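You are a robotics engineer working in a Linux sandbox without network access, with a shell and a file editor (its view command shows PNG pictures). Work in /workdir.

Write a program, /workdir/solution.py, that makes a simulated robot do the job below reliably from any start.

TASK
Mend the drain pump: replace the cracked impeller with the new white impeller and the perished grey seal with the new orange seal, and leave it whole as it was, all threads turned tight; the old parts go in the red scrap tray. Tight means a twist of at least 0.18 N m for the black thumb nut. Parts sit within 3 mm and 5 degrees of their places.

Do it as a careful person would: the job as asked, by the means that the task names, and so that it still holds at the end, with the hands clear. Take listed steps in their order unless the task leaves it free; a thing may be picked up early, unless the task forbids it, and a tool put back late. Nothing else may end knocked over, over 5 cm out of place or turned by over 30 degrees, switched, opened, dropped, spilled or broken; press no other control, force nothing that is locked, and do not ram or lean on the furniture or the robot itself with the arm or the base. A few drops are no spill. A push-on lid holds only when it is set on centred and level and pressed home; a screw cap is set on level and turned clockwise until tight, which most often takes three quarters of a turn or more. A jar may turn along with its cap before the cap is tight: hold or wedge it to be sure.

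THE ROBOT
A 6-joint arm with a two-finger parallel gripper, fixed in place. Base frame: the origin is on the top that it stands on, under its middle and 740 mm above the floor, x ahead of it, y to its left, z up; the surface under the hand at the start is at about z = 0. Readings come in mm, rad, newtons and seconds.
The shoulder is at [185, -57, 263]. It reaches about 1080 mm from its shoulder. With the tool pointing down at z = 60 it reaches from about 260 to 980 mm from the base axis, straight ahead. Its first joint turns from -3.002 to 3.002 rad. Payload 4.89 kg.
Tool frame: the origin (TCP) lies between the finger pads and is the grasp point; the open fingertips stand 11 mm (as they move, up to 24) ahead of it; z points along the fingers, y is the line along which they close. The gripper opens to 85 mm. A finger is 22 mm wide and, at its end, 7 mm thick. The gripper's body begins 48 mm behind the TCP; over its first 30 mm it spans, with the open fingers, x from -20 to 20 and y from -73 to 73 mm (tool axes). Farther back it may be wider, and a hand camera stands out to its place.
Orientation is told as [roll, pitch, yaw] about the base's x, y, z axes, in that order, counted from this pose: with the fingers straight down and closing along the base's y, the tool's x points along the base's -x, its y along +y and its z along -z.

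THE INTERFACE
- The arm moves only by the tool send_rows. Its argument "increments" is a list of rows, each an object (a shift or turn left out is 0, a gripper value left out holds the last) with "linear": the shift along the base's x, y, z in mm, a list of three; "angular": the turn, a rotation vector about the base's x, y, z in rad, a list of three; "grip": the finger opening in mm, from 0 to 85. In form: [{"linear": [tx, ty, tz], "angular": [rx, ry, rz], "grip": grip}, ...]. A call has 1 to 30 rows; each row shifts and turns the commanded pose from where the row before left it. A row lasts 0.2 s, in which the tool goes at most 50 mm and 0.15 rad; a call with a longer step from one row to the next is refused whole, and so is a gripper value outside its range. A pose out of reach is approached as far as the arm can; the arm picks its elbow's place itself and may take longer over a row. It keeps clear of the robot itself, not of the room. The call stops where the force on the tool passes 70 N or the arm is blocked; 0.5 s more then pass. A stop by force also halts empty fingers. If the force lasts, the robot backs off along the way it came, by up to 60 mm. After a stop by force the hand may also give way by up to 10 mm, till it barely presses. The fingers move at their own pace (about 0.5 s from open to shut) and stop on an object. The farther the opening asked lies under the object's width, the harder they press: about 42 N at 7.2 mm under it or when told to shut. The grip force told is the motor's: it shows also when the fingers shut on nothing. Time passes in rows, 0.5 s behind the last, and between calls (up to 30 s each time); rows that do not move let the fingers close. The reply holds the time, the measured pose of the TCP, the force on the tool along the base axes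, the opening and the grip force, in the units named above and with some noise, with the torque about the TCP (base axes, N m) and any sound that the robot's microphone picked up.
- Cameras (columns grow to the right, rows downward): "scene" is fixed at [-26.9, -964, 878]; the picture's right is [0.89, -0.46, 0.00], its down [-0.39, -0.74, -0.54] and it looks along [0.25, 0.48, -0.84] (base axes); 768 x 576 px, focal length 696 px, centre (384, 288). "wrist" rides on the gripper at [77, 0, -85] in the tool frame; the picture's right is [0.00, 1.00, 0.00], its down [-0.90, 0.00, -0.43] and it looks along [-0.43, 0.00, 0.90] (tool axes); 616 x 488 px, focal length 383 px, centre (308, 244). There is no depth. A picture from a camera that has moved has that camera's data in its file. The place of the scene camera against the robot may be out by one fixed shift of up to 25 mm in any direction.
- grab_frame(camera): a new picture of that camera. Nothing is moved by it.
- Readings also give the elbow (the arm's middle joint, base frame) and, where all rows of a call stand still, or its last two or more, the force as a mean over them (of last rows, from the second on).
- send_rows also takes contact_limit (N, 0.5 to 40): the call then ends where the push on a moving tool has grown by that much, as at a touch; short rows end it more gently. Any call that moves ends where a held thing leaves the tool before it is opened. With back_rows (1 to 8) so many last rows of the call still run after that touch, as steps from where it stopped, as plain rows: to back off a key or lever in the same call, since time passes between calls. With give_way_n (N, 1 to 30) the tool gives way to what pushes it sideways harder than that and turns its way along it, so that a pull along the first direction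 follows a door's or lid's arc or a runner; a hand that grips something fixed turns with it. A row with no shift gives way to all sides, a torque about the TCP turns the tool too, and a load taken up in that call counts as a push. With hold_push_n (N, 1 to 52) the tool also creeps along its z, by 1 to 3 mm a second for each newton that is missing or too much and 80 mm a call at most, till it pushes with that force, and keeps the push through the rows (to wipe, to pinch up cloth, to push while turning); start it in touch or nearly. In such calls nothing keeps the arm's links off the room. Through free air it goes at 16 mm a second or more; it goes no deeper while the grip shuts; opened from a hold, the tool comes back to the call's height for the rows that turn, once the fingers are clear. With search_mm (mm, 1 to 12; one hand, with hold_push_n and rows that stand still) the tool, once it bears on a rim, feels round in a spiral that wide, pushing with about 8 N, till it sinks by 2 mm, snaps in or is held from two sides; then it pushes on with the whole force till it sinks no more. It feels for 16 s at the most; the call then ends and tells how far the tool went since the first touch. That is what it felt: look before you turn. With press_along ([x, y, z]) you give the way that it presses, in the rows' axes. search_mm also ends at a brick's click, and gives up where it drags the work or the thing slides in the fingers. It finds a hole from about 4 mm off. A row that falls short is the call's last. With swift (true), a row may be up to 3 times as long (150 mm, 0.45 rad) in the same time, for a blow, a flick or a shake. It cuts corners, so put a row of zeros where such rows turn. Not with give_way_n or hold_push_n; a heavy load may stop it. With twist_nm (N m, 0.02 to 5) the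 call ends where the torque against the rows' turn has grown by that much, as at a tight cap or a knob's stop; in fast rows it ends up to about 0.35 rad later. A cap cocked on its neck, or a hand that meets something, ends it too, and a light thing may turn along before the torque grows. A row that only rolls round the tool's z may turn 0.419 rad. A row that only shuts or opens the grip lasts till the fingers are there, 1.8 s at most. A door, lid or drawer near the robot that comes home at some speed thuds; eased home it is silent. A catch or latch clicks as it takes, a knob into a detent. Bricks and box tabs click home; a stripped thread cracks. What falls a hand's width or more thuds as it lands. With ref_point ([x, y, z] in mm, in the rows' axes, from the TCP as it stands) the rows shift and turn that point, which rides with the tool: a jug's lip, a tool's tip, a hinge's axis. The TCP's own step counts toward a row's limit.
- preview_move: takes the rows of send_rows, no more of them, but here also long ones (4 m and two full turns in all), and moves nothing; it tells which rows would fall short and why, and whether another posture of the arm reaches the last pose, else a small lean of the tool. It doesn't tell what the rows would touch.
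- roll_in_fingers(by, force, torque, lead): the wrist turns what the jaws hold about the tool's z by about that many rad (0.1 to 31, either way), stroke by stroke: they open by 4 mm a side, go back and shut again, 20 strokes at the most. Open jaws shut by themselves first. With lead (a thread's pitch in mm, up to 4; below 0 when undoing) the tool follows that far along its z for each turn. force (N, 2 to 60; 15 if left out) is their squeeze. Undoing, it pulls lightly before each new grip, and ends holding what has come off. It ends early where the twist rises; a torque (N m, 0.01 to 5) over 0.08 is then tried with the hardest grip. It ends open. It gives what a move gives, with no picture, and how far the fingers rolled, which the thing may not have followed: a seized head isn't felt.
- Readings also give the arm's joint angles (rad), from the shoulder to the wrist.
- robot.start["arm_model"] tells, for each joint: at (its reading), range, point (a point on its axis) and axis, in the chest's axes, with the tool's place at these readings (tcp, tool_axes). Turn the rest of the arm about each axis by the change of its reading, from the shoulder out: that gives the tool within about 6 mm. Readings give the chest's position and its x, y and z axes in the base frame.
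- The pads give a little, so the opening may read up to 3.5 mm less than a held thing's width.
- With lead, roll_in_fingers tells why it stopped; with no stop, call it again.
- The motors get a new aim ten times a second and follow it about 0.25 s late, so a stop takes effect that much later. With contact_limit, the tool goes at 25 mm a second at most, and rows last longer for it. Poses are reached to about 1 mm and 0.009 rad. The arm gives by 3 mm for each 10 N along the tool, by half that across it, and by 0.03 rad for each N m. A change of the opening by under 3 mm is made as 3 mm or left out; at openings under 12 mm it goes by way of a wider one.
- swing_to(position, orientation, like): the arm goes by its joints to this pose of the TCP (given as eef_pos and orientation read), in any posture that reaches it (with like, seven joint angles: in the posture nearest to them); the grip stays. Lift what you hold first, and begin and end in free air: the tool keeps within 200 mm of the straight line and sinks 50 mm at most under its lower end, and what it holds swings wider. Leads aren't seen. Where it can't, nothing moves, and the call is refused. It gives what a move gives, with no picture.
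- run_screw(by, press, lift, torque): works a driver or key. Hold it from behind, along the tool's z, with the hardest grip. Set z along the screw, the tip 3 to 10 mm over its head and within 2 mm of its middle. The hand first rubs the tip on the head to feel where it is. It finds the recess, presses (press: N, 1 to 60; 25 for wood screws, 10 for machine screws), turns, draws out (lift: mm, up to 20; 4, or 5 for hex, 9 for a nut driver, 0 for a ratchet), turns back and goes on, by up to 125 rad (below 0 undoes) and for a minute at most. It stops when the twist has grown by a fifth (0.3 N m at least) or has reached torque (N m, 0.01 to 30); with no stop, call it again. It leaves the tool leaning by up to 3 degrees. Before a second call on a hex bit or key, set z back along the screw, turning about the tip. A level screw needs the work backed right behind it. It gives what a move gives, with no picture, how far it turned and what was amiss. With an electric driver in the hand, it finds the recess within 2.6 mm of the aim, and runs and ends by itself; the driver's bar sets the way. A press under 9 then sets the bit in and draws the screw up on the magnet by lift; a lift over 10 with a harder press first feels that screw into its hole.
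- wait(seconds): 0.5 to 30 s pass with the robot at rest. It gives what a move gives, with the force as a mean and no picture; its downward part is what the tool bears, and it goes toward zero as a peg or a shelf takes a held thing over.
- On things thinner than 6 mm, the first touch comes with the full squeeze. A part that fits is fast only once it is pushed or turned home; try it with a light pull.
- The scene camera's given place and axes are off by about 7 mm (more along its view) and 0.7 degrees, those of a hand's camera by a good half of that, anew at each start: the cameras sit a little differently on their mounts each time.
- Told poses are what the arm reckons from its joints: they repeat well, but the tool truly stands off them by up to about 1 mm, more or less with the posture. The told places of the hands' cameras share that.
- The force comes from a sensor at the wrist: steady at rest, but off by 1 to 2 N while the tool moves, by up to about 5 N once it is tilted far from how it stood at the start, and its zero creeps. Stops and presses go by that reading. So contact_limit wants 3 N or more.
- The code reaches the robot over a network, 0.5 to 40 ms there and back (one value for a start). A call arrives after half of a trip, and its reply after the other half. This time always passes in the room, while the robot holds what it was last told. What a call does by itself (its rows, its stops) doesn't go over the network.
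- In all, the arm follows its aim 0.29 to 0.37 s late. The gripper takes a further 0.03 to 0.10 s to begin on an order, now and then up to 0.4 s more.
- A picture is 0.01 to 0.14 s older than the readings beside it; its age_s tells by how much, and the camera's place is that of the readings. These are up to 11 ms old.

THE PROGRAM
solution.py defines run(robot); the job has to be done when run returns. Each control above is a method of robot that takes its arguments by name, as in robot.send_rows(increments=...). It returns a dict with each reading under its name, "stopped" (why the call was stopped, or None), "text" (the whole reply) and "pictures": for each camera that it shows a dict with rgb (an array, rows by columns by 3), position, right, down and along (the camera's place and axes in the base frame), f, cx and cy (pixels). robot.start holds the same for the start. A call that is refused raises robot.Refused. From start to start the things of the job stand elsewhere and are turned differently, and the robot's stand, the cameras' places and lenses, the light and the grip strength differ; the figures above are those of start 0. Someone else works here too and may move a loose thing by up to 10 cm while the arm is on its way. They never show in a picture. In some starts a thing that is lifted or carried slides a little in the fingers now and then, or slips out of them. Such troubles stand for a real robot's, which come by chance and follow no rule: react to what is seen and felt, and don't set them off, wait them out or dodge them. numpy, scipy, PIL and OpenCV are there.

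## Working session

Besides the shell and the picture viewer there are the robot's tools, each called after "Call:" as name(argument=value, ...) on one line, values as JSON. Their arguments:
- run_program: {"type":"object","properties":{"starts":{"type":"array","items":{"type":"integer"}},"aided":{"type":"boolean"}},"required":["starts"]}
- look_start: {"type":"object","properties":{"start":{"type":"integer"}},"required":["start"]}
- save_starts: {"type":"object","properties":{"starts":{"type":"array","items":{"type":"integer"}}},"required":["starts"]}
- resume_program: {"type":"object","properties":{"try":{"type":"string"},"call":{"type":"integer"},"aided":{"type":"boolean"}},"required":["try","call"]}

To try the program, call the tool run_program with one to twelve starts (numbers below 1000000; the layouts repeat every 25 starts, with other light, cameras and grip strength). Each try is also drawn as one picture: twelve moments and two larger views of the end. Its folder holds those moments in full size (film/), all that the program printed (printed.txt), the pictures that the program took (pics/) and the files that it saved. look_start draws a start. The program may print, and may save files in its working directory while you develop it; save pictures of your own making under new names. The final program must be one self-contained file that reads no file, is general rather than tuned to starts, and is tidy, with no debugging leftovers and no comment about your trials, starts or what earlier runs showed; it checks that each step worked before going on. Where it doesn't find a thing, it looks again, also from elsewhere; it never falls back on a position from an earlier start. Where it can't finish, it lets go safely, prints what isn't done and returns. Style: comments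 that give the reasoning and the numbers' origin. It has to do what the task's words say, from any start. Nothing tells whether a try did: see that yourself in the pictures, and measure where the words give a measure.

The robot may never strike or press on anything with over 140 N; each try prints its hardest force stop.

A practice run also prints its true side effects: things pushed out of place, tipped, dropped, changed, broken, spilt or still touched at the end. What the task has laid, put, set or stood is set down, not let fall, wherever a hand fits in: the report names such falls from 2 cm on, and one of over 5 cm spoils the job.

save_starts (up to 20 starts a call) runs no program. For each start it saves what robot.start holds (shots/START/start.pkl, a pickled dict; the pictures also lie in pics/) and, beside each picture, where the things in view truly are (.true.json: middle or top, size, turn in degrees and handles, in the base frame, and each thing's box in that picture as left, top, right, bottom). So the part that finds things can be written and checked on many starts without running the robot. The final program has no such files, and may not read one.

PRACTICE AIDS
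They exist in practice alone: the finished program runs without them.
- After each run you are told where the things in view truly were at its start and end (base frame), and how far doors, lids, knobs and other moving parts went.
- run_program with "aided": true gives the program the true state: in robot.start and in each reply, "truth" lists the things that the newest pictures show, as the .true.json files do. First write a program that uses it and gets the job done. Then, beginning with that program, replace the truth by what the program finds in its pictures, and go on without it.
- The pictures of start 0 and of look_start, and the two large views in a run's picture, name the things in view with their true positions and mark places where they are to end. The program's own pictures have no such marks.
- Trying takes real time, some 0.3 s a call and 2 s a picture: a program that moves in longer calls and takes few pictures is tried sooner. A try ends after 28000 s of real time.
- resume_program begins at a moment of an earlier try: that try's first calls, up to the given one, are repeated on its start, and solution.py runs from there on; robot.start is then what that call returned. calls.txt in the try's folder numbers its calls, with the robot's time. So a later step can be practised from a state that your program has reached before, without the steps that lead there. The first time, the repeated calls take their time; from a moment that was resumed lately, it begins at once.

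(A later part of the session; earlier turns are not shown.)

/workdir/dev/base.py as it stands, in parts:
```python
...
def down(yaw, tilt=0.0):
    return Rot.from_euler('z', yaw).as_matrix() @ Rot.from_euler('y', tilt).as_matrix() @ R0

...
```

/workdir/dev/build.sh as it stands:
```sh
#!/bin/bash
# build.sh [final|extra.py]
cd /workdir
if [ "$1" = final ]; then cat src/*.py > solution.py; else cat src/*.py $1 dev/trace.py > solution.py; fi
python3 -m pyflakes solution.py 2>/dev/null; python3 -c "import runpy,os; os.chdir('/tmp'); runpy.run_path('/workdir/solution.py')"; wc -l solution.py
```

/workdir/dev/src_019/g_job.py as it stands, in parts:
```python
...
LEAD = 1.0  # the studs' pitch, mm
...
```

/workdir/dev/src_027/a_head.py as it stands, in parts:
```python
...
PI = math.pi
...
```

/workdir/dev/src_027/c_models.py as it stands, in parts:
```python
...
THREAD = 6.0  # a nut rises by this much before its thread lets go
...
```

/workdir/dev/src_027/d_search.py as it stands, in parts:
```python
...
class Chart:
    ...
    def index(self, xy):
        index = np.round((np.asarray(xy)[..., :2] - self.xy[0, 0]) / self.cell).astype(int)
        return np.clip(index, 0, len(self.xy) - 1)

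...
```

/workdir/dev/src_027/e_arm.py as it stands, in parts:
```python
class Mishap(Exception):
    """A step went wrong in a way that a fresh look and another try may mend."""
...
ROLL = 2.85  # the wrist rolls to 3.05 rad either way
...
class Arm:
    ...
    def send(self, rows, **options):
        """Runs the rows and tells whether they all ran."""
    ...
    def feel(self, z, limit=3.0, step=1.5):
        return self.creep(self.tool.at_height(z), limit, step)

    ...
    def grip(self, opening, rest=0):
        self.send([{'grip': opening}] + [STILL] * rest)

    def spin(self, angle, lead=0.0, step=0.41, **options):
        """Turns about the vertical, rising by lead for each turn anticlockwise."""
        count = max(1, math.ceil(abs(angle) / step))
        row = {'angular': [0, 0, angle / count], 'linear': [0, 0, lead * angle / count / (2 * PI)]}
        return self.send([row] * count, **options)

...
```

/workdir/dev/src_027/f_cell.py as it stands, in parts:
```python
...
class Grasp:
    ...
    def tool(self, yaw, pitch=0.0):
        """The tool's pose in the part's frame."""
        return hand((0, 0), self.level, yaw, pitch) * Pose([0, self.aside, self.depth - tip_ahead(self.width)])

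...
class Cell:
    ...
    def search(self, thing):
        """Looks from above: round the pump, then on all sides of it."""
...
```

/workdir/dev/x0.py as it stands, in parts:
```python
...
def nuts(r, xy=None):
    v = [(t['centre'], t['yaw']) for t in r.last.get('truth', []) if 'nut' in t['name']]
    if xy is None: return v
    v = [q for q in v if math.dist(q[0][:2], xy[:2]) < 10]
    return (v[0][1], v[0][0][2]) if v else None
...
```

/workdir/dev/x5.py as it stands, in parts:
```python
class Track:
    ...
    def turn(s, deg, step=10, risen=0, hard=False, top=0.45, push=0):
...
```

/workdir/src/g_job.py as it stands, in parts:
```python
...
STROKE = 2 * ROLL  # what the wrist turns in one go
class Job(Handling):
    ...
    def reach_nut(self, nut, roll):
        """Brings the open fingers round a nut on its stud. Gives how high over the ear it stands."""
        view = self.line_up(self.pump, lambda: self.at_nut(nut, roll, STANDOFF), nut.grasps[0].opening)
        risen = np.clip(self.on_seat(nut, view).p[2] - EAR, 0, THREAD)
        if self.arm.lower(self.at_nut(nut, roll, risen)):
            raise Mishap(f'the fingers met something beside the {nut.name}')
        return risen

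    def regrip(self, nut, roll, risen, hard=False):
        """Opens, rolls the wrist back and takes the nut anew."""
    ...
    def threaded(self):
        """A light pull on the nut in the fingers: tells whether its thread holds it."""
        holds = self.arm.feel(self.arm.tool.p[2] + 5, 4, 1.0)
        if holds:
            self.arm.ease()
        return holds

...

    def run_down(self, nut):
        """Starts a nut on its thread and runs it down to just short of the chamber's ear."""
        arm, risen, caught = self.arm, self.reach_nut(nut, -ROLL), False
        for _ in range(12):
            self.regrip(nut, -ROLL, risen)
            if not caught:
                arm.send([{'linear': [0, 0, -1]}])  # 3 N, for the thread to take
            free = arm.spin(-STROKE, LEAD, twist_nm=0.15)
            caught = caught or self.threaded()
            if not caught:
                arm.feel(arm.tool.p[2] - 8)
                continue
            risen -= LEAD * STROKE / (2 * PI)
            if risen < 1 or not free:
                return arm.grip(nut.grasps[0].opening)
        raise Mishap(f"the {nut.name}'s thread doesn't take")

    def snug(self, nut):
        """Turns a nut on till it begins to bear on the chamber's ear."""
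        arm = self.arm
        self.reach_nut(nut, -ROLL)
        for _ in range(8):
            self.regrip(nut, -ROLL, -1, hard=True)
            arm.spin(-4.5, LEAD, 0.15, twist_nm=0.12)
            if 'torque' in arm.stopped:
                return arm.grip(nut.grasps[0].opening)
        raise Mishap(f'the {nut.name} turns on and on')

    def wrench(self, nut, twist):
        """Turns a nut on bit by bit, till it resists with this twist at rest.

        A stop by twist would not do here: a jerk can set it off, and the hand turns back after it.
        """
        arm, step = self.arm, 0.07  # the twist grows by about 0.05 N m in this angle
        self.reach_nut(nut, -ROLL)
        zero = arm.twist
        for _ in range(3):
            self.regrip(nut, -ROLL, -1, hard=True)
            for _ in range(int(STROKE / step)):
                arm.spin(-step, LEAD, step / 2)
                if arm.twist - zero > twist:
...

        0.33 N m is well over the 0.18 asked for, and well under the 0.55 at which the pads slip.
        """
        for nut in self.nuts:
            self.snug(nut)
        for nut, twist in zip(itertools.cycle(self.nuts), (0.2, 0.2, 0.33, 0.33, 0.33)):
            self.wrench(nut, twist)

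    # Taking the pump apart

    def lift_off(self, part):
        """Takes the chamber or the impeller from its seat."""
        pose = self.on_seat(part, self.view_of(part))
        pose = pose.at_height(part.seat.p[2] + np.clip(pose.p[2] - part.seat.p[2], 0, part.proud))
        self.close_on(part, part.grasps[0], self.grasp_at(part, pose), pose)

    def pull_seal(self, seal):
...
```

Call:
resume_program(try="027_start46", call=493, aided=true)

```text
start 46: the program ran to its end; ended at 1084 s after 301 calls; force stops 0; side effects: none; picture: runs/035_start46/film.png
truly, at the start (base frame, mm): pump motor middle [325.0, -413.0, 70.0], turned -94.0 degrees; new orange seal middle [338.0, -198.0, 15.0], turned 42.0 degrees; grey pump chamber middle [312.0, -412.0, 110.0], turned -94.0 degrees; new white impeller middle [156.0, -445.0, 21.0], turned 16.0 degrees; black thumb nut middle [329.0, -359.0, 126.0], turned -94.0 degrees; black thumb nut middle [322.0, -467.0, 126.0], turned -94.0 degrees; tray top [255.0, -664.0, 13.0], turned -86.0 degrees; drain pump leaflet middle [573.0, -425.0, 133.0], turned -84.0 degrees
truly, at the end (base frame, mm): pump motor middle [326.0, -413.0, 70.0], turned -94.0 degrees; grey pump chamber middle [313.0, -412.0, 110.0], turned -94.0 degrees; new white impeller middle [326.0, -413.0, 100.0], turned -4.0 degrees; black thumb nut middle [329.0, -359.0, 126.0], turned 81.0 degrees; black thumb nut middle [322.0, -467.0, 126.0], turned 135.0 degrees; cracked impeller middle [258.0, -702.0, 25.0], turned -90.0 degrees; perished grey seal middle [254.0, -637.0, 19.0], turned -120.0 degrees; tray top [255.0, -664.0, 13.0], turned -86.0 degrees; pump repair board middle [292.0, -451.0, 5.0], turned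 -86.0 degrees; drain pump leaflet middle [573.0, -425.0, 133.0], turned -84.0 degrees; red scrap tray middle [255.0, -664.0, 23.0], turned -86.0 degrees
03 -150:0.04 -153:0.04 -157:0.05 -160:0.02 -164:0.04 -167:0.04 -170:0.05 -174:0.06 -177:0.06 179:0.10 176:0.12 172:0.12 169:0.14 166:0.18 162:0.16 159:0.20 156:0.24 152:0.29 149:0.33 146:0.34 143:0.34 142:0.35 141:0.29 141:0.29 140:0.24 140:0.13 140:0.25 139:0.41 138:0.40 135:0.42 133:0.60 [([313.0, -412.0, 110.0], -93.0, 0)]
heard 
second thumb nut fwd z 126.0 155:0.14 151:0.15 148:0.16 145:0.28 141:0.18 138:0.16 135:0.28 131:0.24 128:0.26 125:0.28 121:0.14 118:0.17 114:0.24 111:0.18 108:0.20 104:0.22 101:0.37 98:0.34 95:0.39 92:0.41 88:0.43 85:0.36 82:0.44 80:0.44 80:0.33 80:0.32 80:0.25 80:0.12 80:0.29 79:0.42 77:0.46 75:0.57 75:0.56 75:0.44 75:0.39 75:0.30 75:0.24 75:0.12 75:0.08 75:0.48 75:0.63 75:0.53 75:0.48 75:0.36 75:0.32 75:0.24 75:0.17 75:0.34 75:0.51 75:0.59 75:0.50 75:0.44 75:0.35 75:0.28 [([313.0, -412.0, 110.0], -94.0, 0)]
heard 
second thumb nut back z 126.0 77:-0.31 80:-0.30 83:-0.32 87:-0.36 90:-0.29 93:-0.33 96:-0.15 100:-0.16 103:-0.13 107:-0.15 110:-0.15 113:-0.10 117:-0.13 120:-0.07 123:-0.25 127:-0.15 130:-0.21 133:-0.03 137:-0.07 140:-0.18 144:-0.18 147:-0.12 150:-0.12 154:-0.13 157:-0.14 161:-0.15 164:-0.13 167:-0.09 171:-0.04 174:-0.04 [([312.0, -412.0, 110.0], -94.0, 0)]
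second thumb nut fwd z 126.0 172:0.17 168:0.22 165:0.17 162:0.10 158:0.12 155:0.17 152:0.20 149:0.23 145:0.19 142:0.17 139:0.22 136:0.20 133:0.21 129:0.17 127:0.17 126:0.15 126:0.09 125:0.19 122:0.12 119:0.18 115:0.22 112:0.17 109:0.23 106:0.23 102:0.19 100:0.25 96:0.38 93:0.40 90:0.34 87:0.38 84:0.47 81:0.34 [([313.0, -412.0, 110.0], -94.0, 0)]
first thumb nut fwd z 126.0 133:0.32 133:0.30 133:0.24 133:0.16 133:0.34 132:0.51 132:0.58 132:0.50 [([313.0, -412.0, 110.0], -94.0, 0)]
first thumb nut back z 126.0 132:-0.17 132:-0.20 132:-0.34 133:-0.46 133:-0.48 133:-0.50 134:-0.35 134:-0.34 134:-0.30 135:-0.26 135:-0.11 135:-0.27 135:-0.37 135:-0.48 136:-0.46 136:-0.47 137:-0.44 137:-0.34 137:-0.25 137:-0.21 137:-0.15 137:-0.30 138:-0.47 138:-0.51 139:-0.44 139:-0.35 139:-0.35 139:-0.29 140:-0.23 140:-0.12 [([313.0, -412.0, 110.0], -94.0, 0)]
first thumb nut fwd z 126.0 140:0.50 139:0.50 139:0.41 139:0.33 139:0.23 139:0.21 139:0.24 139:0.40 139:0.55 139:0.55 138:0.51 138:0.44 138:0.38 138:0.29 138:0.18 138:0.17 138:0.36 138:0.55 138:0.57 137:0.49 137:0.44 137:0.20 137:0.27 137:0.20 137:0.20 137:0.38 137:0.57 137:0.53 136:0.49 136:0.36 136:0.36 136:0.31 136:0.21 136:0.19 136:0.36 136:0.57 135:0.48 135:0.41 135:0.41 135:0.35 [([313.0, -412.0, 110.0], -94.0, 0)]
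heard
```

```bash
cd /workdir; python3 - <<'E'
s=open('src/g_job.py').read()
a=s.index("    def snug(self"); b=s.index("    # Taking the pump apart")
new='''    def wrench(self, nut):
        """Turns a nut on till it bears, and then bit by bit till it is finger tight.

        A jerk can set off the stop by twist, so only what is read at rest counts. The pads roll over
        the knurl at about 0.55 N m, and the twist dips each time. So the nut is taken as tight once it
        has resisted with 0.3 N m, well over the 0.18 asked for, through 1 rad of the hand's turn.
        """
        arm, step, bears, resisted = self.arm, 0.07, False, 0.0
        self.reach_nut(nut, -ROLL)
        zero = arm.twist
        for _ in range(6):
            self.regrip(nut, -ROLL, -1, hard=True)
            bears = bears or not arm.spin(-4.5, LEAD, 0.15, twist_nm=0.15)
            for _ in range(int((ROLL - arm.roll) / step) if bears else 0):
                arm.spin(-step)
                resisted += step * (arm.twist - zero > 0.3)
                if resisted > 1 or arm.twist - zero > 0.6:  # more might harm the thread
                    return arm.grip(nut.grasps[0].opening)
        raise Mishap(f'the {nut.name} turns on and on')

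    def tighten(self):
        """Both nuts are run down by now, as one alone would lever the chamber up. The first is tried again last."""
        for nut in self.nuts + self.nuts[:1]:
            self.wrench(nut)

'''
open('src/g_job.py','w').write(s[:a]+new+s[b:])
E
awk 'length>120' src/*.py; dev/build.sh; for d in runs/02[67]*; do echo -n "$d "; awk '/> tighten/{f=1} f' $d/log.txt | grep -o "g2[0-9.]*/[0-9]*" | cut -d/ -f2 | sort -n | tail -1; done | xargs
```

```text
1900 solution.py
runs/026_start25 51 runs/026_start32 39 runs/026_start33 46 runs/026_start34 48 runs/026_start35 42 runs/026_start36 42 runs/026_start38 49 runs/026_start39 44 runs/026_start41 42 runs/026_start42 41 runs/026_start43 37 runs/026_start44 41 runs/027_start45 45 runs/027_start46 43 runs/027_start48 45 runs/027_start49 38 runs/027_start50 37 runs/027_start51 46 runs/027_start52 37 runs/027_start53 49 runs/027_start54 38 runs/027_start55 48 runs/027_start56 50 runs/027_start57 41
```

Call:
run_program(starts=[58,59,60,61,62,63,64,65,66,67,68,69], aided=true)

```text
start 58: the program ran to its end; ended at 1081 s after 727 calls; force stops 0; side effects: none; picture: runs/036_start58/film.png
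truly, at the start (base frame, mm): pump motor middle [238.0, -534.0, 70.0], turned -107.0 degrees; new orange seal middle [322.0, -377.0, 15.0], turned 37.0 degrees; grey pump chamber middle [225.0, -530.0, 110.0], turned -107.0 degrees; new white impeller middle [143.0, -309.0, 21.0], turned 140.0 degrees; black thumb nut middle [254.0, -482.0, 126.0], turned -107.0 degrees; black thumb nut middle [222.0, -586.0, 126.0], turned -107.0 degrees; perished grey seal middle [238.0, -534.0, 81.0], turned -107.0 degrees; tray top [155.0, -746.0, 13.0], turned -93.0 degrees; pump repair board middle [216.0, -539.0, 5.0], turned -93.0 degrees
truly, at the end (base frame, mm): pump motor middle [238.0, -534.0, 70.0], turned -107.0 degrees; grey pump chamber middle [226.0, -531.0, 110.0], turned -107.0 degrees; new white impeller middle [238.0, -534.0, 100.0], turned 164.0 degrees; black thumb nut middle [254.0, -482.0, 126.0], turned -6.0 degrees; black thumb nut middle [223.0, -585.0, 126.0], turned 71.0 degrees; cracked impeller middle [153.0, -785.0, 25.0], turned -89.0 degrees; perished grey seal middle [157.0, -719.0, 19.0], turned -128.0 degrees; tray top [155.0, -746.0, 13.0], turned -93.0 degrees; pump repair board middle [217.0, -539.0, 5.0], turned -93.0 degrees; drain pump leaflet middle [498.0, -458.0, 133.0], turned -92.0 degrees; red scrap tray middle [155.0, -746.0, 23.0], turned -93.0 degrees
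Mishap: the picture doesn't show the chamber.
The pump is mended.
t 1081 wall 3013 cpu 36 calls 727

start 59: the program ran to its end; ended at 1018 s after 649 calls; force stops 0; side effects: none; picture: runs/036_start59/film.png
truly, at the start (base frame, mm): pump motor middle [327.0, -571.0, 70.0], turned -97.0 degrees; new orange seal middle [357.0, -416.0, 15.0], turned -43.0 degrees; grey pump chamber middle [314.0, -570.0, 110.0], turned -97.0 degrees; new white impeller middle [174.0, -344.0, 21.0], turned -145.0 degrees; black thumb nut middle [334.0, -518.0, 126.0], turned -97.0 degrees; black thumb nut middle [321.0, -625.0, 126.0], turned -97.0 degrees; tray top [199.0, -771.0, 13.0], turned -93.0 degrees; drain pump leaflet middle [548.0, -532.0, 133.0], turned -95.0 degrees
truly, at the end (base frame, mm): pump motor middle [327.0, -571.0, 70.0], turned -97.0 degrees; grey pump chamber middle [314.0, -570.0, 110.0], turned -98.0 degrees; new white impeller middle [327.0, -571.0, 100.0], turned -97.0 degrees; black thumb nut middle [334.0, -518.0, 126.0], turned 78.0 degrees; black thumb nut middle [321.0, -625.0, 126.0], turned 155.0 degrees; cracked impeller middle [197.0, -810.0, 25.0], turned -90.0 degrees; perished grey seal middle [200.0, -742.0, 19.0], turned -123.0 degrees; tray top [199.0, -771.0, 13.0], turned -93.0 degrees; pump repair board middle [259.0, -564.0, 5.0], turned -93.0 degrees; drain pump leaflet middle [548.0, -532.0, 133.0], turned -95.0 degrees; red scrap tray middle [199.0, -771.0, 23.0], turned -93.0 degrees
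Mishap: the fingers lost the chamber.
The pump is mended.
t 1018 wall 2544 cpu 28 calls 649

start 60: the program ran to its end; ended at 1059 s after 707 calls; force stops 0; side effects: none; picture: runs/036_start60/film.png
truly, at the start (base frame, mm): pump motor middle [232.0, -447.0, 70.0], turned -89.0 degrees; new orange seal middle [368.0, -440.0, 15.0], turned -121.0 degrees; grey pump chamber middle [218.0, -448.0, 110.0], turned -89.0 degrees; new white impeller middle [400.0, -210.0, 21.0], turned 61.0 degrees; black thumb nut middle [231.0, -393.0, 126.0], turned -89.0 degrees; black thumb nut middle [233.0, -501.0, 126.0], turned -89.0 degrees; tray top [211.0, -691.0, 13.0], turned -91.0 degrees; drain pump leaflet middle [535.0, -458.0, 133.0], turned -91.0 degrees; pump repair board middle [266.0, -482.0, 5.0], turned -91.0 degrees
truly, at the end (base frame, mm): pump motor middle [232.0, -447.0, 70.0], turned -89.0 degrees; grey pump chamber middle [219.0, -448.0, 110.0], turned -90.0 degrees; new white impeller middle [232.0, -447.0, 100.0], turned 2.0 degrees; black thumb nut middle [231.0, -393.0, 126.0], turned -128.0 degrees; black thumb nut middle [233.0, -501.0, 126.0], turned -48.0 degrees; cracked impeller middle [211.0, -730.0, 25.0], turned -89.0 degrees; perished grey seal middle [213.0, -663.0, 19.0], turned -92.0 degrees; tray top [212.0, -691.0, 13.0], turned -91.0 degrees; pump repair board middle [266.0, -482.0, 5.0], turned -91.0 degrees; drain pump leaflet middle [535.0, -458.0, 133.0], turned -91.0 degrees; red scrap tray middle [212.0, -691.0, 23.0], turned -91.0 degrees
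Mishap: the picture doesn't show the new seal.
The pump is mended.
t 1060 wall 2842 cpu 36 calls 707

start 61: the program ran to its end; ended at 937 s after 650 calls; force stops 0; side effects: none; picture: runs/036_start61/film.png
truly, at the start (base frame, mm): pump motor middle [266.0, -472.0, 70.0], turned -59.0 degrees; new orange seal middle [249.0, -310.0, 15.0], turned -120.0 degrees; grey pump chamber middle [255.0, -478.0, 110.0], turned -59.0 degrees; new white impeller middle [123.0, -332.0, 21.0], turned -37.0 degrees; black thumb nut middle [238.0, -425.0, 126.0], turned -59.0 degrees; black thumb nut middle [294.0, -518.0, 126.0], turned -59.0 degrees; cracked impeller middle [266.0, -472.0, 100.0], turned -59.0 degrees; tray top [167.0, -683.0, 13.0], turned -93.0 degrees; drain pump leaflet middle [512.0, -494.0, 133.0], turned -95.0 degrees; pump repair board middle [228.0, -476.0, 5.0], turned -93.0 degrees; red scrap tray middle [167.0, -683.0, 23.0], turned -93.0 degrees
truly, at the end (base frame, mm): pump motor middle [266.0, -471.0, 70.0], turned -59.0 degrees; grey pump chamber middle [254.0, -479.0, 110.0], turned -60.0 degrees; new white impeller middle [266.0, -471.0, 100.0], turned -60.0 degrees; black thumb nut middle [238.0, -425.0, 126.0], turned 77.0 degrees; black thumb nut middle [293.0, -518.0, 126.0], turned -142.0 degrees; cracked impeller middle [165.0, -721.0, 25.0], turned -90.0 degrees; perished grey seal middle [168.0, -655.0, 19.0], turned -67.0 degrees; tray top [167.0, -683.0, 13.0], turned -93.0 degrees; pump repair board middle [228.0, -476.0, 5.0], turned -93.0 degrees; drain pump leaflet middle [512.0, -494.0, 133.0], turned -95.0 degrees; red scrap tray middle [167.0, -683.0, 23.0], turned -93.0 degrees
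The pump is mended.
t 937 wall 2459 cpu 20 calls 650

start 62: the program ran to its end; ended at 956 s after 610 calls; force stops 0; side effects: none; picture: runs/036_start62/film.png
truly, at the start (base frame, mm): pump motor middle [260.0, -481.0, 70.0], turned 105.0 degrees; new orange seal middle [129.0, -652.0, 15.0], turned -85.0 degrees; grey pump chamber middle [273.0, -477.0, 110.0], turned 105.0 degrees; new white impeller middle [380.0, -464.0, 21.0], turned 71.0 degrees; black thumb nut middle [273.0, -533.0, 126.0], turned 105.0 degrees; black thumb nut middle [246.0, -429.0, 126.0], turned 105.0 degrees; tray top [302.0, -239.0, 13.0], turned 89.0 degrees; red scrap tray middle [302.0, -239.0, 23.0], turned 89.0 degrees
truly, at the end (base frame, mm): pump motor middle [260.0, -480.0, 70.0], turned 104.0 degrees; grey pump chamber middle [272.0, -477.0, 110.0], turned 104.0 degrees; new white impeller middle [260.0, -480.0, 100.0], turned 14.0 degrees; black thumb nut middle [273.0, -533.0, 126.0], turned -23.0 degrees; black thumb nut middle [246.0, -428.0, 126.0], turned 21.0 degrees; cracked impeller middle [302.0, -277.0, 25.0], turned 90.0 degrees; perished grey seal middle [302.0, -211.0, 19.0], turned 119.0 degrees; tray top [302.0, -238.0, 13.0], turned 89.0 degrees; pump repair board middle [250.0, -448.0, 5.0], turned 89.0 degrees; drain pump leaflet middle [-24.0, -467.0, 133.0], turned 89.0 degrees; red scrap tray middle [302.0, -238.0, 23.0], turned 89.0 degrees
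The pump is mended.
t 956 wall 2487 cpu 18 calls 610

start 63: the program ran to its end; ended at 977 s after 646 calls; force stops 0; side effects: none; picture: runs/036_start63/film.png
truly, at the start (base frame, mm): pump motor middle [279.0, -423.0, 70.0], turned -113.0 degrees; new orange seal middle [371.0, -241.0, 15.0], turned 9.0 degrees; grey pump chamber middle [266.0, -418.0, 110.0], turned -113.0 degrees; new white impeller middle [133.0, -392.0, 21.0], turned -17.0 degrees; black thumb nut middle [300.0, -374.0, 126.0], turned -113.0 degrees; black thumb nut middle [257.0, -473.0, 126.0], turned -113.0 degrees; tray top [226.0, -691.0, 13.0], turned -88.0 degrees; red scrap tray middle [226.0, -691.0, 23.0], turned -88.0 degrees
truly, at the end (base frame, mm): pump motor middle [279.0, -423.0, 70.0], turned -113.0 degrees; grey pump chamber middle [267.0, -418.0, 110.0], turned -114.0 degrees; new white impeller middle [279.0, -423.0, 100.0], turned -24.0 degrees; black thumb nut middle [300.0, -373.0, 126.0], turned 25.0 degrees; black thumb nut middle [257.0, -473.0, 126.0], turned 107.0 degrees; cracked impeller middle [228.0, -729.0, 25.0], turned -89.0 degrees; perished grey seal middle [225.0, -663.0, 19.0], turned -123.0 degrees; tray top [226.0, -691.0, 13.0], turned -88.0 degrees; pump repair board middle [270.0, -479.0, 5.0], turned -88.0 degrees; drain pump leaflet middle [547.0, -375.0, 133.0], turned -86.0 degrees; red scrap tray middle [226.0, -691.0, 23.0], turned -88.0 degrees
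The pump is mended.
t 978 wall 2522 cpu 19 calls 646

start 64: the program ran to its end; ended at 1074 s after 743 calls; force stops 0; side effects: none; picture: runs/036_start64/film.png
truly, at the start (base frame, mm): pump motor middle [536.0, -176.0, 70.0], turned -58.0 degrees; new orange seal middle [490.0, -13.0, 15.0], turned -125.0 degrees; grey pump chamber middle [525.0, -183.0, 110.0], turned -58.0 degrees; new white impeller middle [281.0, -46.0, 21.0], turned -113.0 degrees; black thumb nut middle [508.0, -131.0, 126.0], turned -58.0 degrees; black thumb nut middle [565.0, -222.0, 126.0], turned -58.0 degrees; cracked impeller middle [536.0, -176.0, 100.0], turned -58.0 degrees; tray top [431.0, -337.0, 13.0], turned 171.0 degrees; pump repair board middle [508.0, -218.0, 5.0], turned -48.0 degrees; red scrap tray middle [431.0, -337.0, 23.0], turned 171.0 degrees; drain pump leaflet middle [702.0, -7.0, 133.0], turned -50.0 degrees
truly, at the end (base frame, mm): pump motor middle [535.0, -177.0, 70.0], turned -58.0 degrees; grey pump chamber middle [525.0, -184.0, 110.0], turned -59.0 degrees; new white impeller middle [535.0, -177.0, 100.0], turned 122.0 degrees; black thumb nut middle [507.0, -131.0, 126.0], turned -91.0 degrees; black thumb nut middle [564.0, -222.0, 126.0], turned 105.0 degrees; cracked impeller middle [467.0, -343.0, 25.0], turned -1.0 degrees; perished grey seal middle [403.0, -333.0, 19.0], turned -91.0 degrees; tray top [431.0, -337.0, 13.0], turned 171.0 degrees; pump repair board middle [508.0, -219.0, 5.0], turned -48.0 degrees; drain pump leaflet middle [702.0, -7.0, 133.0], turned -50.0 degrees; red scrap tray middle [431.0, -337.0, 23.0], turned 171.0 degrees
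Mishap: the picture doesn't show the first thumb nut.
The pump is mended.
t 1074 wall 2770 cpu 39 calls 743

start 65: the program ran to its end; ended at 952 s after 627 calls; force stops 0; side effects: none; picture: runs/036_start65/film.png
truly, at the start (base frame, mm): pump motor middle [168.0, -510.0, 70.0], turned -84.0 degrees; new orange seal middle [320.0, -468.0, 15.0], turned 127.0 degrees; grey pump chamber middle [154.0, -512.0, 110.0], turned -84.0 degrees; new white impeller middle [174.0, -244.0, 21.0], turned 98.0 degrees; black thumb nut middle [162.0, -457.0, 126.0], turned -84.0 degrees; black thumb nut middle [174.0, -564.0, 126.0], turned -84.0 degrees; tray top [175.0, -702.0, 13.0], turned -91.0 degrees; drain pump leaflet middle [516.0, -439.0, 133.0], turned -93.0 degrees
truly, at the end (base frame, mm): pump motor middle [168.0, -511.0, 70.0], turned -84.0 degrees; grey pump chamber middle [155.0, -513.0, 110.0], turned -85.0 degrees; new white impeller middle [168.0, -511.0, 100.0], turned 97.0 degrees; black thumb nut middle [162.0, -457.0, 126.0], turned 174.0 degrees; black thumb nut middle [174.0, -565.0, 126.0], turned 5.0 degrees; cracked impeller middle [174.0, -740.0, 25.0], turned -90.0 degrees; perished grey seal middle [176.0, -675.0, 19.0], turned -92.0 degrees; tray top [175.0, -702.0, 13.0], turned -91.0 degrees; pump repair board middle [230.0, -493.0, 5.0], turned -91.0 degrees; red scrap tray middle [175.0, -702.0, 23.0], turned -91.0 degrees; drain pump leaflet middle [516.0, -439.0, 133.0], turned -93.0 degrees
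The pump is mended.
t 952 wall 2498 cpu 18 calls 627

start 66: the program ran to its end; ended at 936 s after 632 calls; force stops 0; side effects: none; picture: runs/036_start66/film.png
truly, at the start (base frame, mm): pump motor middle [550.0, -291.0, 70.0], turned -45.0 degrees; new orange seal middle [423.0, -89.0, 15.0], turned -151.0 degrees; grey pump chamber middle [540.0, -300.0, 110.0], turned -45.0 degrees; new white impeller middle [450.0, -405.0, 21.0], turned 30.0 degrees; black thumb nut middle [511.0, -253.0, 126.0], turned -45.0 degrees; black thumb nut middle [588.0, -329.0, 126.0], turned -45.0 degrees; tray top [586.0, -503.0, 13.0], turned -46.0 degrees; drain pump leaflet middle [630.0, -69.0, 133.0], turned -47.0 degrees
truly, at the end (base frame, mm): pump motor middle [550.0, -291.0, 70.0], turned -45.0 degrees; grey pump chamber middle [542.0, -301.0, 110.0], turned -45.0 degrees; new white impeller middle [550.0, -291.0, 100.0], turned 46.0 degrees; black thumb nut middle [512.0, -253.0, 126.0], turned 154.0 degrees; black thumb nut middle [589.0, -329.0, 126.0], turned -125.0 degrees; cracked impeller middle [611.0, -530.0, 25.0], turned -59.0 degrees; perished grey seal middle [566.0, -482.0, 19.0], turned -60.0 degrees; tray top [586.0, -504.0, 13.0], turned -46.0 degrees; pump repair board middle [477.0, -317.0, 5.0], turned -46.0 degrees; drain pump leaflet middle [630.0, -69.0, 133.0], turned -47.0 degrees; red scrap tray middle [586.0, -504.0, 23.0], turned -46.0 degrees
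The pump is mended.
t 936 wall 2372 cpu 19 calls 632

start 67: the program ran to its end; ended at 998 s after 668 calls; force stops 0; side effects: none; picture: runs/036_start67/film.png
truly, at the start (base frame, mm): pump motor middle [346.0, -428.0, 70.0], turned -115.0 degrees; new orange seal middle [419.0, -228.0, 15.0], turned 43.0 degrees; grey pump chamber middle [334.0, -423.0, 110.0], turned -115.0 degrees; new white impeller middle [319.0, -199.0, 21.0], turned 173.0 degrees; black thumb nut middle [369.0, -379.0, 126.0], turned -115.0 degrees; black thumb nut middle [323.0, -477.0, 126.0], turned -115.0 degrees; perished grey seal middle [346.0, -428.0, 81.0], turned -115.0 degrees; tray top [297.0, -689.0, 13.0], turned -85.0 degrees; pump repair board middle [329.0, -476.0, 5.0], turned -85.0 degrees; red scrap tray middle [297.0, -689.0, 23.0], turned -85.0 degrees; drain pump leaflet middle [595.0, -424.0, 133.0], turned -85.0 degrees
truly, at the end (base frame, mm): pump motor middle [346.0, -429.0, 70.0], turned -115.0 degrees; grey pump chamber middle [334.0, -424.0, 110.0], turned -116.0 degrees; new white impeller middle [346.0, -429.0, 100.0], turned 155.0 degrees; black thumb nut middle [369.0, -380.0, 126.0], turned 122.0 degrees; black thumb nut middle [323.0, -478.0, 126.0], turned 33.0 degrees; cracked impeller middle [300.0, -726.0, 25.0], turned -90.0 degrees; perished grey seal middle [294.0, -661.0, 19.0], turned -120.0 degrees; tray top [297.0, -689.0, 13.0], turned -85.0 degrees; pump repair board middle [329.0, -476.0, 5.0], turned -85.0 degrees; drain pump leaflet middle [595.0, -424.0, 133.0], turned -85.0 degrees; red scrap tray middle [297.0, -689.0, 23.0], turned -85.0 degrees
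The pump is mended.
t 998 wall 2784 cpu 20 calls 668

start 68: the program ran to its end; ended at 1031 s after 671 calls; force stops 0; side effects: none; picture: runs/036_start68/film.png
truly, at the start (base frame, mm): pump motor middle [325.0, -405.0, 70.0], turned -106.0 degrees; new orange seal middle [410.0, -201.0, 15.0], turned 89.0 degrees; grey pump chamber middle [312.0, -401.0, 110.0], turned -106.0 degrees; new white impeller middle [296.0, -192.0, 21.0], turned 110.0 degrees; black thumb nut middle [341.0, -353.0, 126.0], turned -106.0 degrees; black thumb nut middle [310.0, -457.0, 126.0], turned -106.0 degrees; tray top [275.0, -672.0, 13.0], turned -86.0 degrees; drain pump leaflet middle [575.0, -409.0, 133.0], turned -86.0 degrees
truly, at the end (base frame, mm): pump motor middle [326.0, -406.0, 70.0], turned -106.0 degrees; grey pump chamber middle [314.0, -403.0, 110.0], turned -107.0 degrees; new white impeller middle [326.0, -406.0, 100.0], turned -17.0 degrees; black thumb nut middle [341.0, -354.0, 126.0], turned 55.0 degrees; black thumb nut middle [311.0, -458.0, 126.0], turned -38.0 degrees; cracked impeller middle [279.0, -710.0, 25.0], turned -90.0 degrees; perished grey seal middle [273.0, -645.0, 19.0], turned -121.0 degrees; tray top [275.0, -672.0, 13.0], turned -86.0 degrees; pump repair board middle [310.0, -459.0, 5.0], turned -86.0 degrees; drain pump leaflet middle [575.0, -409.0, 133.0], turned -86.0 degrees; red scrap tray middle [275.0, -672.0, 23.0], turned -86.0 degrees
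Mishap: the picture doesn't show the new impeller.
The pump is mended.
t 1031 wall 2699 cpu 26 calls 671

start 69: the program ran to its end; ended at 949 s after 643 calls; force stops 0; side effects: none; picture: runs/036_start69/film.png
truly, at the start (base frame, mm): pump motor middle [322.0, -537.0, 70.0], turned -64.0 degrees; new orange seal middle [403.0, -336.0, 15.0], turned -66.0 degrees; grey pump chamber middle [310.0, -543.0, 110.0], turned -64.0 degrees; new white impeller middle [211.0, -377.0, 21.0], turned 148.0 degrees; black thumb nut middle [298.0, -489.0, 126.0], turned -64.0 degrees; black thumb nut middle [346.0, -586.0, 126.0], turned -64.0 degrees; tray top [275.0, -747.0, 13.0], turned -86.0 degrees
truly, at the end (base frame, mm): pump motor middle [322.0, -537.0, 70.0], turned -64.0 degrees; grey pump chamber middle [311.0, -544.0, 110.0], turned -65.0 degrees; new white impeller middle [322.0, -537.0, 100.0], turned 116.0 degrees; black thumb nut middle [299.0, -489.0, 126.0], turned -166.0 degrees; black thumb nut middle [346.0, -586.0, 126.0], turned 35.0 degrees; cracked impeller middle [278.0, -785.0, 25.0], turned -89.0 degrees; perished grey seal middle [273.0, -720.0, 19.0], turned -58.0 degrees; tray top [275.0, -747.0, 13.0], turned -86.0 degrees; pump repair board middle [311.0, -534.0, 5.0], turned -86.0 degrees; drain pump leaflet middle [577.0, -444.0, 133.0], turned -86.0 degrees; red scrap tray middle [275.0, -747.0, 23.0], turned -86.0 degrees
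The pump is mended.
t 949 wall 2409 cpu 19 calls 643
```

```bash
cd /workdir; cat > dev/tw.py <<'E'
import sys,re,ast,math,glob
for d in sorted(glob.glob(sys.argv[1])):
    nuts=[]; pos=None; placed={}; on=False; out=[]; last=None; print('==',d)
    def near(): 
        q=[n for n in nuts if pos and math.dist(n[0][:2],pos[:2])<8]
        return q[0][1] if q else None
    def flush():
        global last
        if last is not None:
            y=near(); p=[v for k,v in placed.items() if math.dist(k,pos[:2])<8]
            rel=int((p[-1]-y+180)%360-180) if y is not None and p and p[-1] is not None else ''
            out.append('%s:%s'%(rel,last)); last=None
    for l in open(d+'/log.txt'):
        if 'TRUTH black thumb' in l:
            for n in ast.literal_eval(l[l.index('[('):]):
                nuts=[n]+[m for m in nuts if math.dist(m[0][:2],n[0][:2])>8]
            continue
        flush()
        if '> run_down' in l: placed[tuple(pos[:2])]=near()
        if '> wrench' in l or '> inspect' in l:
            if out: print('  ',name,' '.join(out[-int(sys.argv[2]):]), 'n',len(out))
            out=[]; on='wrench' in l; name=l.split('> ')[1].split()[-3:][0]
        m=re.search(r'\. (\d+)r (\[.*?\]).*Tz(\S+) g([\d.]+)/(\d+)',l)
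        if m:
            pos=ast.literal_eval(m[2])
            if on and float(m[4])<30: last=m[3].replace('0.','.')+('!' if 'torque' in l else '')+('HEARD' if 'heard' in l else '')
E
python3 dev/tw.py 'runs/036*' 34
```

```text
== runs/036_start58
   first 106:.25 109:.27 111:.29 114:.25 114:.25 117:.24 117:.20 118:.22 120:.24 120:.33 125:.30 127:.38 130:.41 133:.38 135:.39 137:.39 137:.22 141:.34 142:.32 143:.26 143:.21 144:.25 145:.34 147:.39 147:.45 150:.40 150:.42 153:.38 154:.34 154:.30 154:.24 155:.24 155:.32 157:.42 n 53
   second 155:.20 157:.24 158:.21 160:.18 160:.18 162:.21 165:.21 169:.30 172:.22 176:.21 -180:.28 -176:.29 -172:.29 -169:.29 -165:.29 -161:.30 -157:.30 -153:.32 -149:.30 -146:.33 -142:.31 -138:.34 -134:.35 -130:.37 -127:.37 -123:.36 -119:.40 -115:.40 -111:.36 -107:.39 -104:.32 -100:.38 -96:.40 -92:.46 n 106
   first 156:.00 156:-.31! 156:.43 156:.37 156:.28 156:.19 156:.37 156:.56 157:.53 157:.47 157:.41 157:.31 157:.24 157:.26 157:.50 157:.60 157:.49 157:.44 157:.36 157:.28 157:.15 157:.37 157:.57 157:.53 n 24
== runs/036_start59
   first 159:.00 35:-.11! 38:.14 42:.18 46:.17 50:.20 54:.24 58:.31 62:.34 66:.43 69:.40 71:.42 72:.38 73:.34 73:.27 73:.25 74:.41 75:.49 77:.51 80:.51 82:.56 83:.47 83:.40 84:.38 84:-.12 84:.35 n 26
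   second -91:.17 -87:.21 -83:.20 -79:.19 -75:.21 -71:.23 -67:.19 -63:.25 -60:.20 -56:.21 -52:.21 -49:.24 -45:.28 -45:.23 -38:.31 -35:.30 -33:.24 -32:.12 -29:.18 -26:.15 -22:.35 -18:.23 -15:.25 -11:.31 -7:.27 -4:.43 0:.41 4:.44 7:.49 11:.45 14:.48 18:.52 21:.55 22:.64 n 61
   first 84:-.15 84:-.58! 84:.42 84:.62 n 4
== runs/036_start60
   first 57:.16 59:.14 60:.12 60:.05 65:.10 69:.20 72:.19 76:.21 80:.20 84:.25 87:.26 91:.30 95:.31 98:.29 102:.33 106:.33 109:.32 113:.39 113:.02 116:.34 118:.33 120:.31 122:.30 123:.26 124:.19 124:.14 125:.26 127:.38 127:.37 132:.42 135:.44 138:.45 140:.40 142:.40 n 39
   second 154:.19 158:.21 158:.26 166:.18 170:.19 174:.22 178:.22 -178:.22 -174:.21 -170:.24 -166:.23 -162:.24 -158:.26 -154:.30 -150:.25 -146:.29 -142:.33 -138:.29 -134:.33 -130:.30 -126:.32 -122:.36 -122:.31 -115:.36 -111:.32 -106:.40 -103:.37 -99:.25 -95:.40 -91:.36 -87:.37 -84:.45 -80:.32 -76:.35 n 75
   first 142:.08 142:-.31! 142:.45 142:.34 142:.24 142:.15 142:.35 142:.60 142:.59 143:.49 143:.38 143:.30 143:.23 143:.21 143:.50 143:.64 n 16
== runs/036_start61
   first 162:.03 39:-.16! 42:.16 46:.17 50:.20 54:.26 55:.24 57:.29 57:.19 58:.23 59:.29 63:.33 66:.36 69:.42 72:.42 75:.54 75:.54 78:.38 79:.37 79:.32 80:.26 80:.19 80:.25 80:.44 81:-.02 82:.42 82:.39 83:.34 83:.22 83:.17 83:.24 84:.42 85:.53 86:.48 n 34
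   second -76:.19 -72:.26 -68:-.06 -64:.22 -61:.17 -57:.25 -53:.29 -49:.29 -46:.30 -42:.16 -38:.21 -34:.24 -30:.23 -27:.30 -23:.31 -19:.37 -15:.28 -11:.27 -7:.35 -3:.46 0:.44 4:.41 8:.45 8:.51 15:.52 18:.51 20:.61 20:.48 20:.38 20:.34 20:.25 20:.23 20:.43 20:.64 n 66
   first 86:-.02 86:-.25! 86:.55 86:.54 86:.42 86:.39 86:.28 86:.22 86:.30 86:.53 87:.58 87:.47 87:.46 87:.35 87:.26 87:.17 87:.39 87:.61 87:.57 88:.50 88:.39 88:.31 88:.24 88:.25 88:.41 n 25
== runs/036_start62
   first 158:.01 38:-.15! 41:.13 45:.16 49:.17 53:.25 57:.23 61:.27 65:.31 68:.41 72:.44 75:.44 76:.36 77:.39 78:.31 78:.28 79:.21 79:.26 79:.37 81:.51 82:.44 83:.42 84:.42 84:.09 85:.23 85:.18 85:.38 86:.44 87:.53 n 29
   second -88:.18 -84:.23 -80:.22 -76:.23 -72:.20 -68:.20 -64:.15 -60:.16 -56:.28 -53:.15 -48:.21 -45:.26 -41:.31 -37:.30 -33:.24 -29:.18 -25:.14 -21:.32 -17:.17 -13:.23 -10:.18 -10:.34 -2:.42 2:.46 2:.36 2:.24 3:.29 3:.22 3:.21 3:.48 6:.48 10:.52 14:.54 15:.67 n 61
   first 88:-.18 87:-.51! 87:.27 87:.13 87:.33 88:.53 88:.57 88:.49 88:.41 88:.33 88:.24 88:.21 88:.40 88:.61 n 14
== runs/036_start63
   first 157:-.01 39:-.17! 42:.13 46:.15 50:.18 53:.23 57:.27 61:.31 65:.35 69:.40 72:.46 75:.50 78:.44 79:.44 80:.41 81:.36 81:.30 81:.24 82:.18 82:.36 83:.40 84:.50 85:.48 85:.01 85:.27 85:.24 85:.16 86:.36 86:.42 87:.45 n 30
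   second -76:.17 -73:.18 -69:.14 -65:.23 -62:.15 -58:.20 -54:.19 -51:.23 -46:.21 -43:.25 -39:.16 -35:.25 -32:.13 -32:.18 -24:.20 -20:.31 -16:.22 -12:.25 -8:.18 -5:.38 -1:.36 3:.40 6:.42 10:.41 14:.50 17:.49 18:.54 18:.43 18:.34 18:.30 18:.20 18:.22 18:.39 18:.59 n 66
   first 88:-.08 87:-.41! 87:.35 87:.27 87:.11 87:.30 88:.49 88:.53 88:.48 88:.38 88:.31 88:.27 88:.18 88:.36 88:.54 89:.43 89:.44 89:.36 89:.30 89:.21 89:.22 89:.44 89:.62 n 23
== runs/036_start64
   first 100:.17 102:.22 104:.24 107:.26 110:.29 110:.04 110:.28 115:.32 117:.32 119:.33 121:.27 122:.29 123:.24 123:.23 125:.31 127:.37 129:.40 131:.43 134:.39 136:.40 137:.37 139:.37 140:.38 142:.33 142:.28 142:.20 142:.30 145:.37 147:.40 149:.47 150:.38 152:.39 153:.36 154:.35 n 49
   second 171:.30 178:.28 -178:.29 -174:.27 -170:.32 -167:.30 -163:.31 -159:.29 -155:.38 -152:.32 -150:.31 -149:.33 -148:.26 -148:.17 -147:.28 -145:.31 -142:.30 -138:.37 -134:.36 -131:.32 -127:.30 -123:.36 -119:.39 -115:.32 -112:.47 -108:.40 -104:.44 -100:.40 -96:.42 -92:.43 -89:.46 -85:.36 -81:.38 -78:.49 n 100
   first 154:-.05 154:-.54! 154:.37 154:.56 154:.57 154:.50 154:.45 154:.36 154:.28 154:.27 154:.45 154:.65 n 12
== runs/036_start65
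   first 159:.00 159:-.17! 44:.16 52:.19 55:.21 59:.22 63:.30 67:.37 71:.39 75:.48 78:.49 78:.54 85:.54 85:.43 87:.43 88:.34 88:.29 89:.25 89:.15 89:.27 90:.41 91:.52 91:-.02 92:.34 92:.26 92:.19 92:.22 93:.45 94:.57 95:.48 n 30
   second -63:.29 -55:.24 -52:.31 -48:.24 -44:.26 -40:.26 -36:.27 -33:.29 -29:.34 -26:.31 -24:.26 -24:.26 -24:.13 -23:.14 -22:.21 -19:.28 -15:.31 -11:.39 -8:.36 -4:.42 0:.37 3:.43 7:.40 11:.41 15:.40 18:.53 18:.62 18:.49 18:.29 18:.30 18:.16 18:.20 18:.45 18:.69 n 69
   first 95:.15 95:-.31! 95:.45 95:.36 95:.27 95:.12 95:.30 95:.59 96:.60 n 9
== runs/036_start66
   first 160:.00 160:-.16! 42:.10 46:.13 50:.17 53:.19 57:.30 61:.28 65:.30 69:.34 72:.39 75:.44 78:.48 81:.57 82:.46 83:.40 84:.34 84:.29 84:.22 84:.17 85:.31 86:.47 87:.53 87:.49 88:-.01 88:.34 88:.26 88:.13 88:.22 89:.41 90:.59 n 31
   second -107:.19 -103:.14 -99:.15 -95:.12 -91:.16 -87:.15 -83:.16 -80:.16 -75:.19 -71:.19 -68:.26 -64:.28 -60:.26 -56:.27 -52:.22 -49:.27 -45:.25 -41:.22 -37:.22 -33:.14 -29:.33 -26:.33 -22:.28 -18:.29 -14:.38 -10:.31 -6:.38 -3:.39 1:.42 5:.38 9:.46 12:.53 16:.48 18:.52 n 57
   first 90:.11 90:-.34! 90:.39 90:.32 90:.19 90:.19 90:.40 90:.61 n 8
== runs/036_start67
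   first 92:.18 96:.20 100:.19 100:.23 107:.25 110:.30 110:.00 110:.25 117:.32 120:.27 123:.33 125:.30 127:.26 129:.26 130:.26 130:.20 131:.13 131:.22 134:.33 136:.37 136:.19 140:.41 145:.42 147:.39 149:.41 150:.37 152:.35 152:.28 152:.20 153:.14 153:.25 153:.38 157:.52 159:.48 n 48
   second 169:.21 173:.21 177:.24 -179:.22 -175:.29 -171:.25 -167:.27 -163:.30 -160:.22 -155:.30 -152:.27 -148:.29 -147:.28 -146:.23 -145:.18 -145:.13 -144:.21 -142:.31 -138:.28 -134:.34 -130:.26 -126:.36 -123:.31 -119:.28 -115:.29 -111:.33 -107:.35 -103:.43 -99:.36 -96:.36 -92:.37 -88:.40 -85:.32 -81:.41 n 108
   first 157:-.06 157:-.61! 157:.16 157:.28 157:.54 157:.58 157:.50 157:.40 157:.31 157:.19 157:.12 157:.36 157:.58 157:.53 157:.45 157:.36 157:.25 157:.16 157:.19 157:.52 157:.60 n 21
== runs/036_start68
   first 156:.00 34:-.14! 37:.12 41:.13 45:.13 49:.18 53:.29 57:.29 61:.36 65:.43 69:.43 73:.46 77:.47 80:.46 81:.42 82:.41 82:.35 83:.30 83:.24 83:.16 83:.34 84:.47 86:.56 86:.47 87:-.14 87:.31 87:.22 87:.10 87:.27 88:.50 89:.58 n 31
   second -69:.16 -69:.18 -68:.14 -67:.23 -67:.21 -59:.25 -56:.23 -52:.27 -48:.26 -45:.29 -41:.29 -37:.35 -33:.29 -29:.28 -26:.36 -22:.29 -18:.30 -14:.33 -10:.33 -7:.30 -3:.32 1:.39 5:.45 8:.48 12:.50 16:.52 19:.54 21:.58 21:.50 21:.42 21:.30 21:.19 21:.19 21:.42 n 67
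   first 89:-.04 89:-.36! 89:.42 89:.30 89:.18 89:.20 89:.47 89:.59 90:.50 90:.48 90:.35 90:.27 90:.11 90:.31 90:.53 90:.58 91:.50 91:.42 91:.33 91:.16 91:.16 91:.35 91:.56 91:.55 n 24
== runs/036_start69
   first 159:.02 159:-.11! 44:.16 48:.17 52:.22 56:.27 60:.34 64:.35 66:.36 68:.38 69:.36 69:.31 70:.18 70:.27 71:.35 72:.47 76:.56 79:.50 80:.47 81:.42 81:.39 82:.30 82:.23 82:.04 82:.34 83:.45 84:.54 n 27
   second -92:.18 -88:.17 -84:.17 -80:.19 -76:.17 -72:.23 -68:.27 -64:.22 -60:.19 -57:.21 -53:.25 -49:.31 -45:.24 -42:.23 -38:.31 -34:.35 -31:.35 -27:.23 -23:.30 -19:.32 -19:.35 -18:.15 -18:.12 -18:.33 -15:.32 -11:.37 -7:.38 -4:.35 0:.36 4:.43 7:.44 11:.49 14:.53 16:.67 n 56
   first 84:-.02 84:-.50! 84:.43 84:.56 84:.56 84:.47 85:.37 85:.31 85:.21 85:.25 85:.49 85:.59 85:.52 85:.40 85:.36 85:.30 85:.11 85:.36 86:.55 86:.51 86:.48 86:.42 n 22
```

```bash
cd /workdir; for d in runs/036* runs/027*; do awk '/> run_down/{f=1} /> put_on|> tighten/{f=0} f' $d/log.txt | grep -c "torque grew\|< threaded False"; done | xargs; python3 - <<'E'
s=open('src/g_job.py').read()
a=s.index("    def run_down(self"); b=s.index("    # Taking the pump apart")
new='''    def run_down(self, nut):
        """Starts a nut on its thread and runs it down to 0.1 mm over the ear: alone, it would lever the chamber up."""
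        arm, risen, caught = self.arm, self.reach_nut(nut, -ROLL), False
        if risen > THREAD - 2:  # the picture tells the height only so well; from the top, the turns can be counted
            risen = THREAD
        for _ in range(13):
            self.regrip(nut, -ROLL, risen)
            if not caught:
                arm.send([{'linear': [0, 0, -1]}])  # 3 N, for the thread to take
            stroke = np.clip((risen - 0.1) / LEAD * 2 * PI, 0, STROKE)
            free = arm.spin(-stroke, LEAD, twist_nm=0.15)
            caught = caught or self.threaded()
            if not caught:
                arm.feel(arm.tool.p[2] - 8)
                continue
            risen -= LEAD * stroke / (2 * PI)
            if stroke < STROKE or not free:
                return arm.grip(nut.grasps[0].opening)
        raise Mishap(f"the {nut.name}'s thread doesn't take")

    def wrench(self, nut):
        """Turns a nut finger tight. It goes bit by bit and reads the twist at rest, as a jerk can set off a stop.

        The pads slip on the knurl at 0.5 to 0.7 N m, by the grip's strength. Where they slip early, the
        nut must have resisted with 0.3 N m, well over the 0.18 asked for, through 2 rad of the hand's turn.
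        """
        arm, step, resisted = self.arm, 0.07, 0.0
        self.reach_nut(nut, -ROLL)
        zero = arm.twist
        for _ in range(8):
            self.regrip(nut, -ROLL, -1, hard=True)
            for _ in range(int(STROKE / step)):
                arm.spin(-step)
                resisted += step * (arm.twist - zero > 0.3)
                if arm.twist - zero > 0.55 or resisted > 2:
                    return arm.grip(nut.grasps[0].opening)
        raise Mishap(f'the {nut.name} turns on and on')

    def tighten(self):
        """The first nut is tried again at the end, when the second has drawn the chamber down."""
        for nut in self.nuts + self.nuts[:1]:
            self.wrench(nut)

'''
open('src/g_job.py','w').write(s[:a]+new+s[b:])
E
awk 'length>120' src/*.py; dev/build.sh
```

```text
0 0 0 0 0 0 0 0 0 0 0 0 0 0 0 0 0 0 0 0 0 0 0 0
1901 solution.py
```

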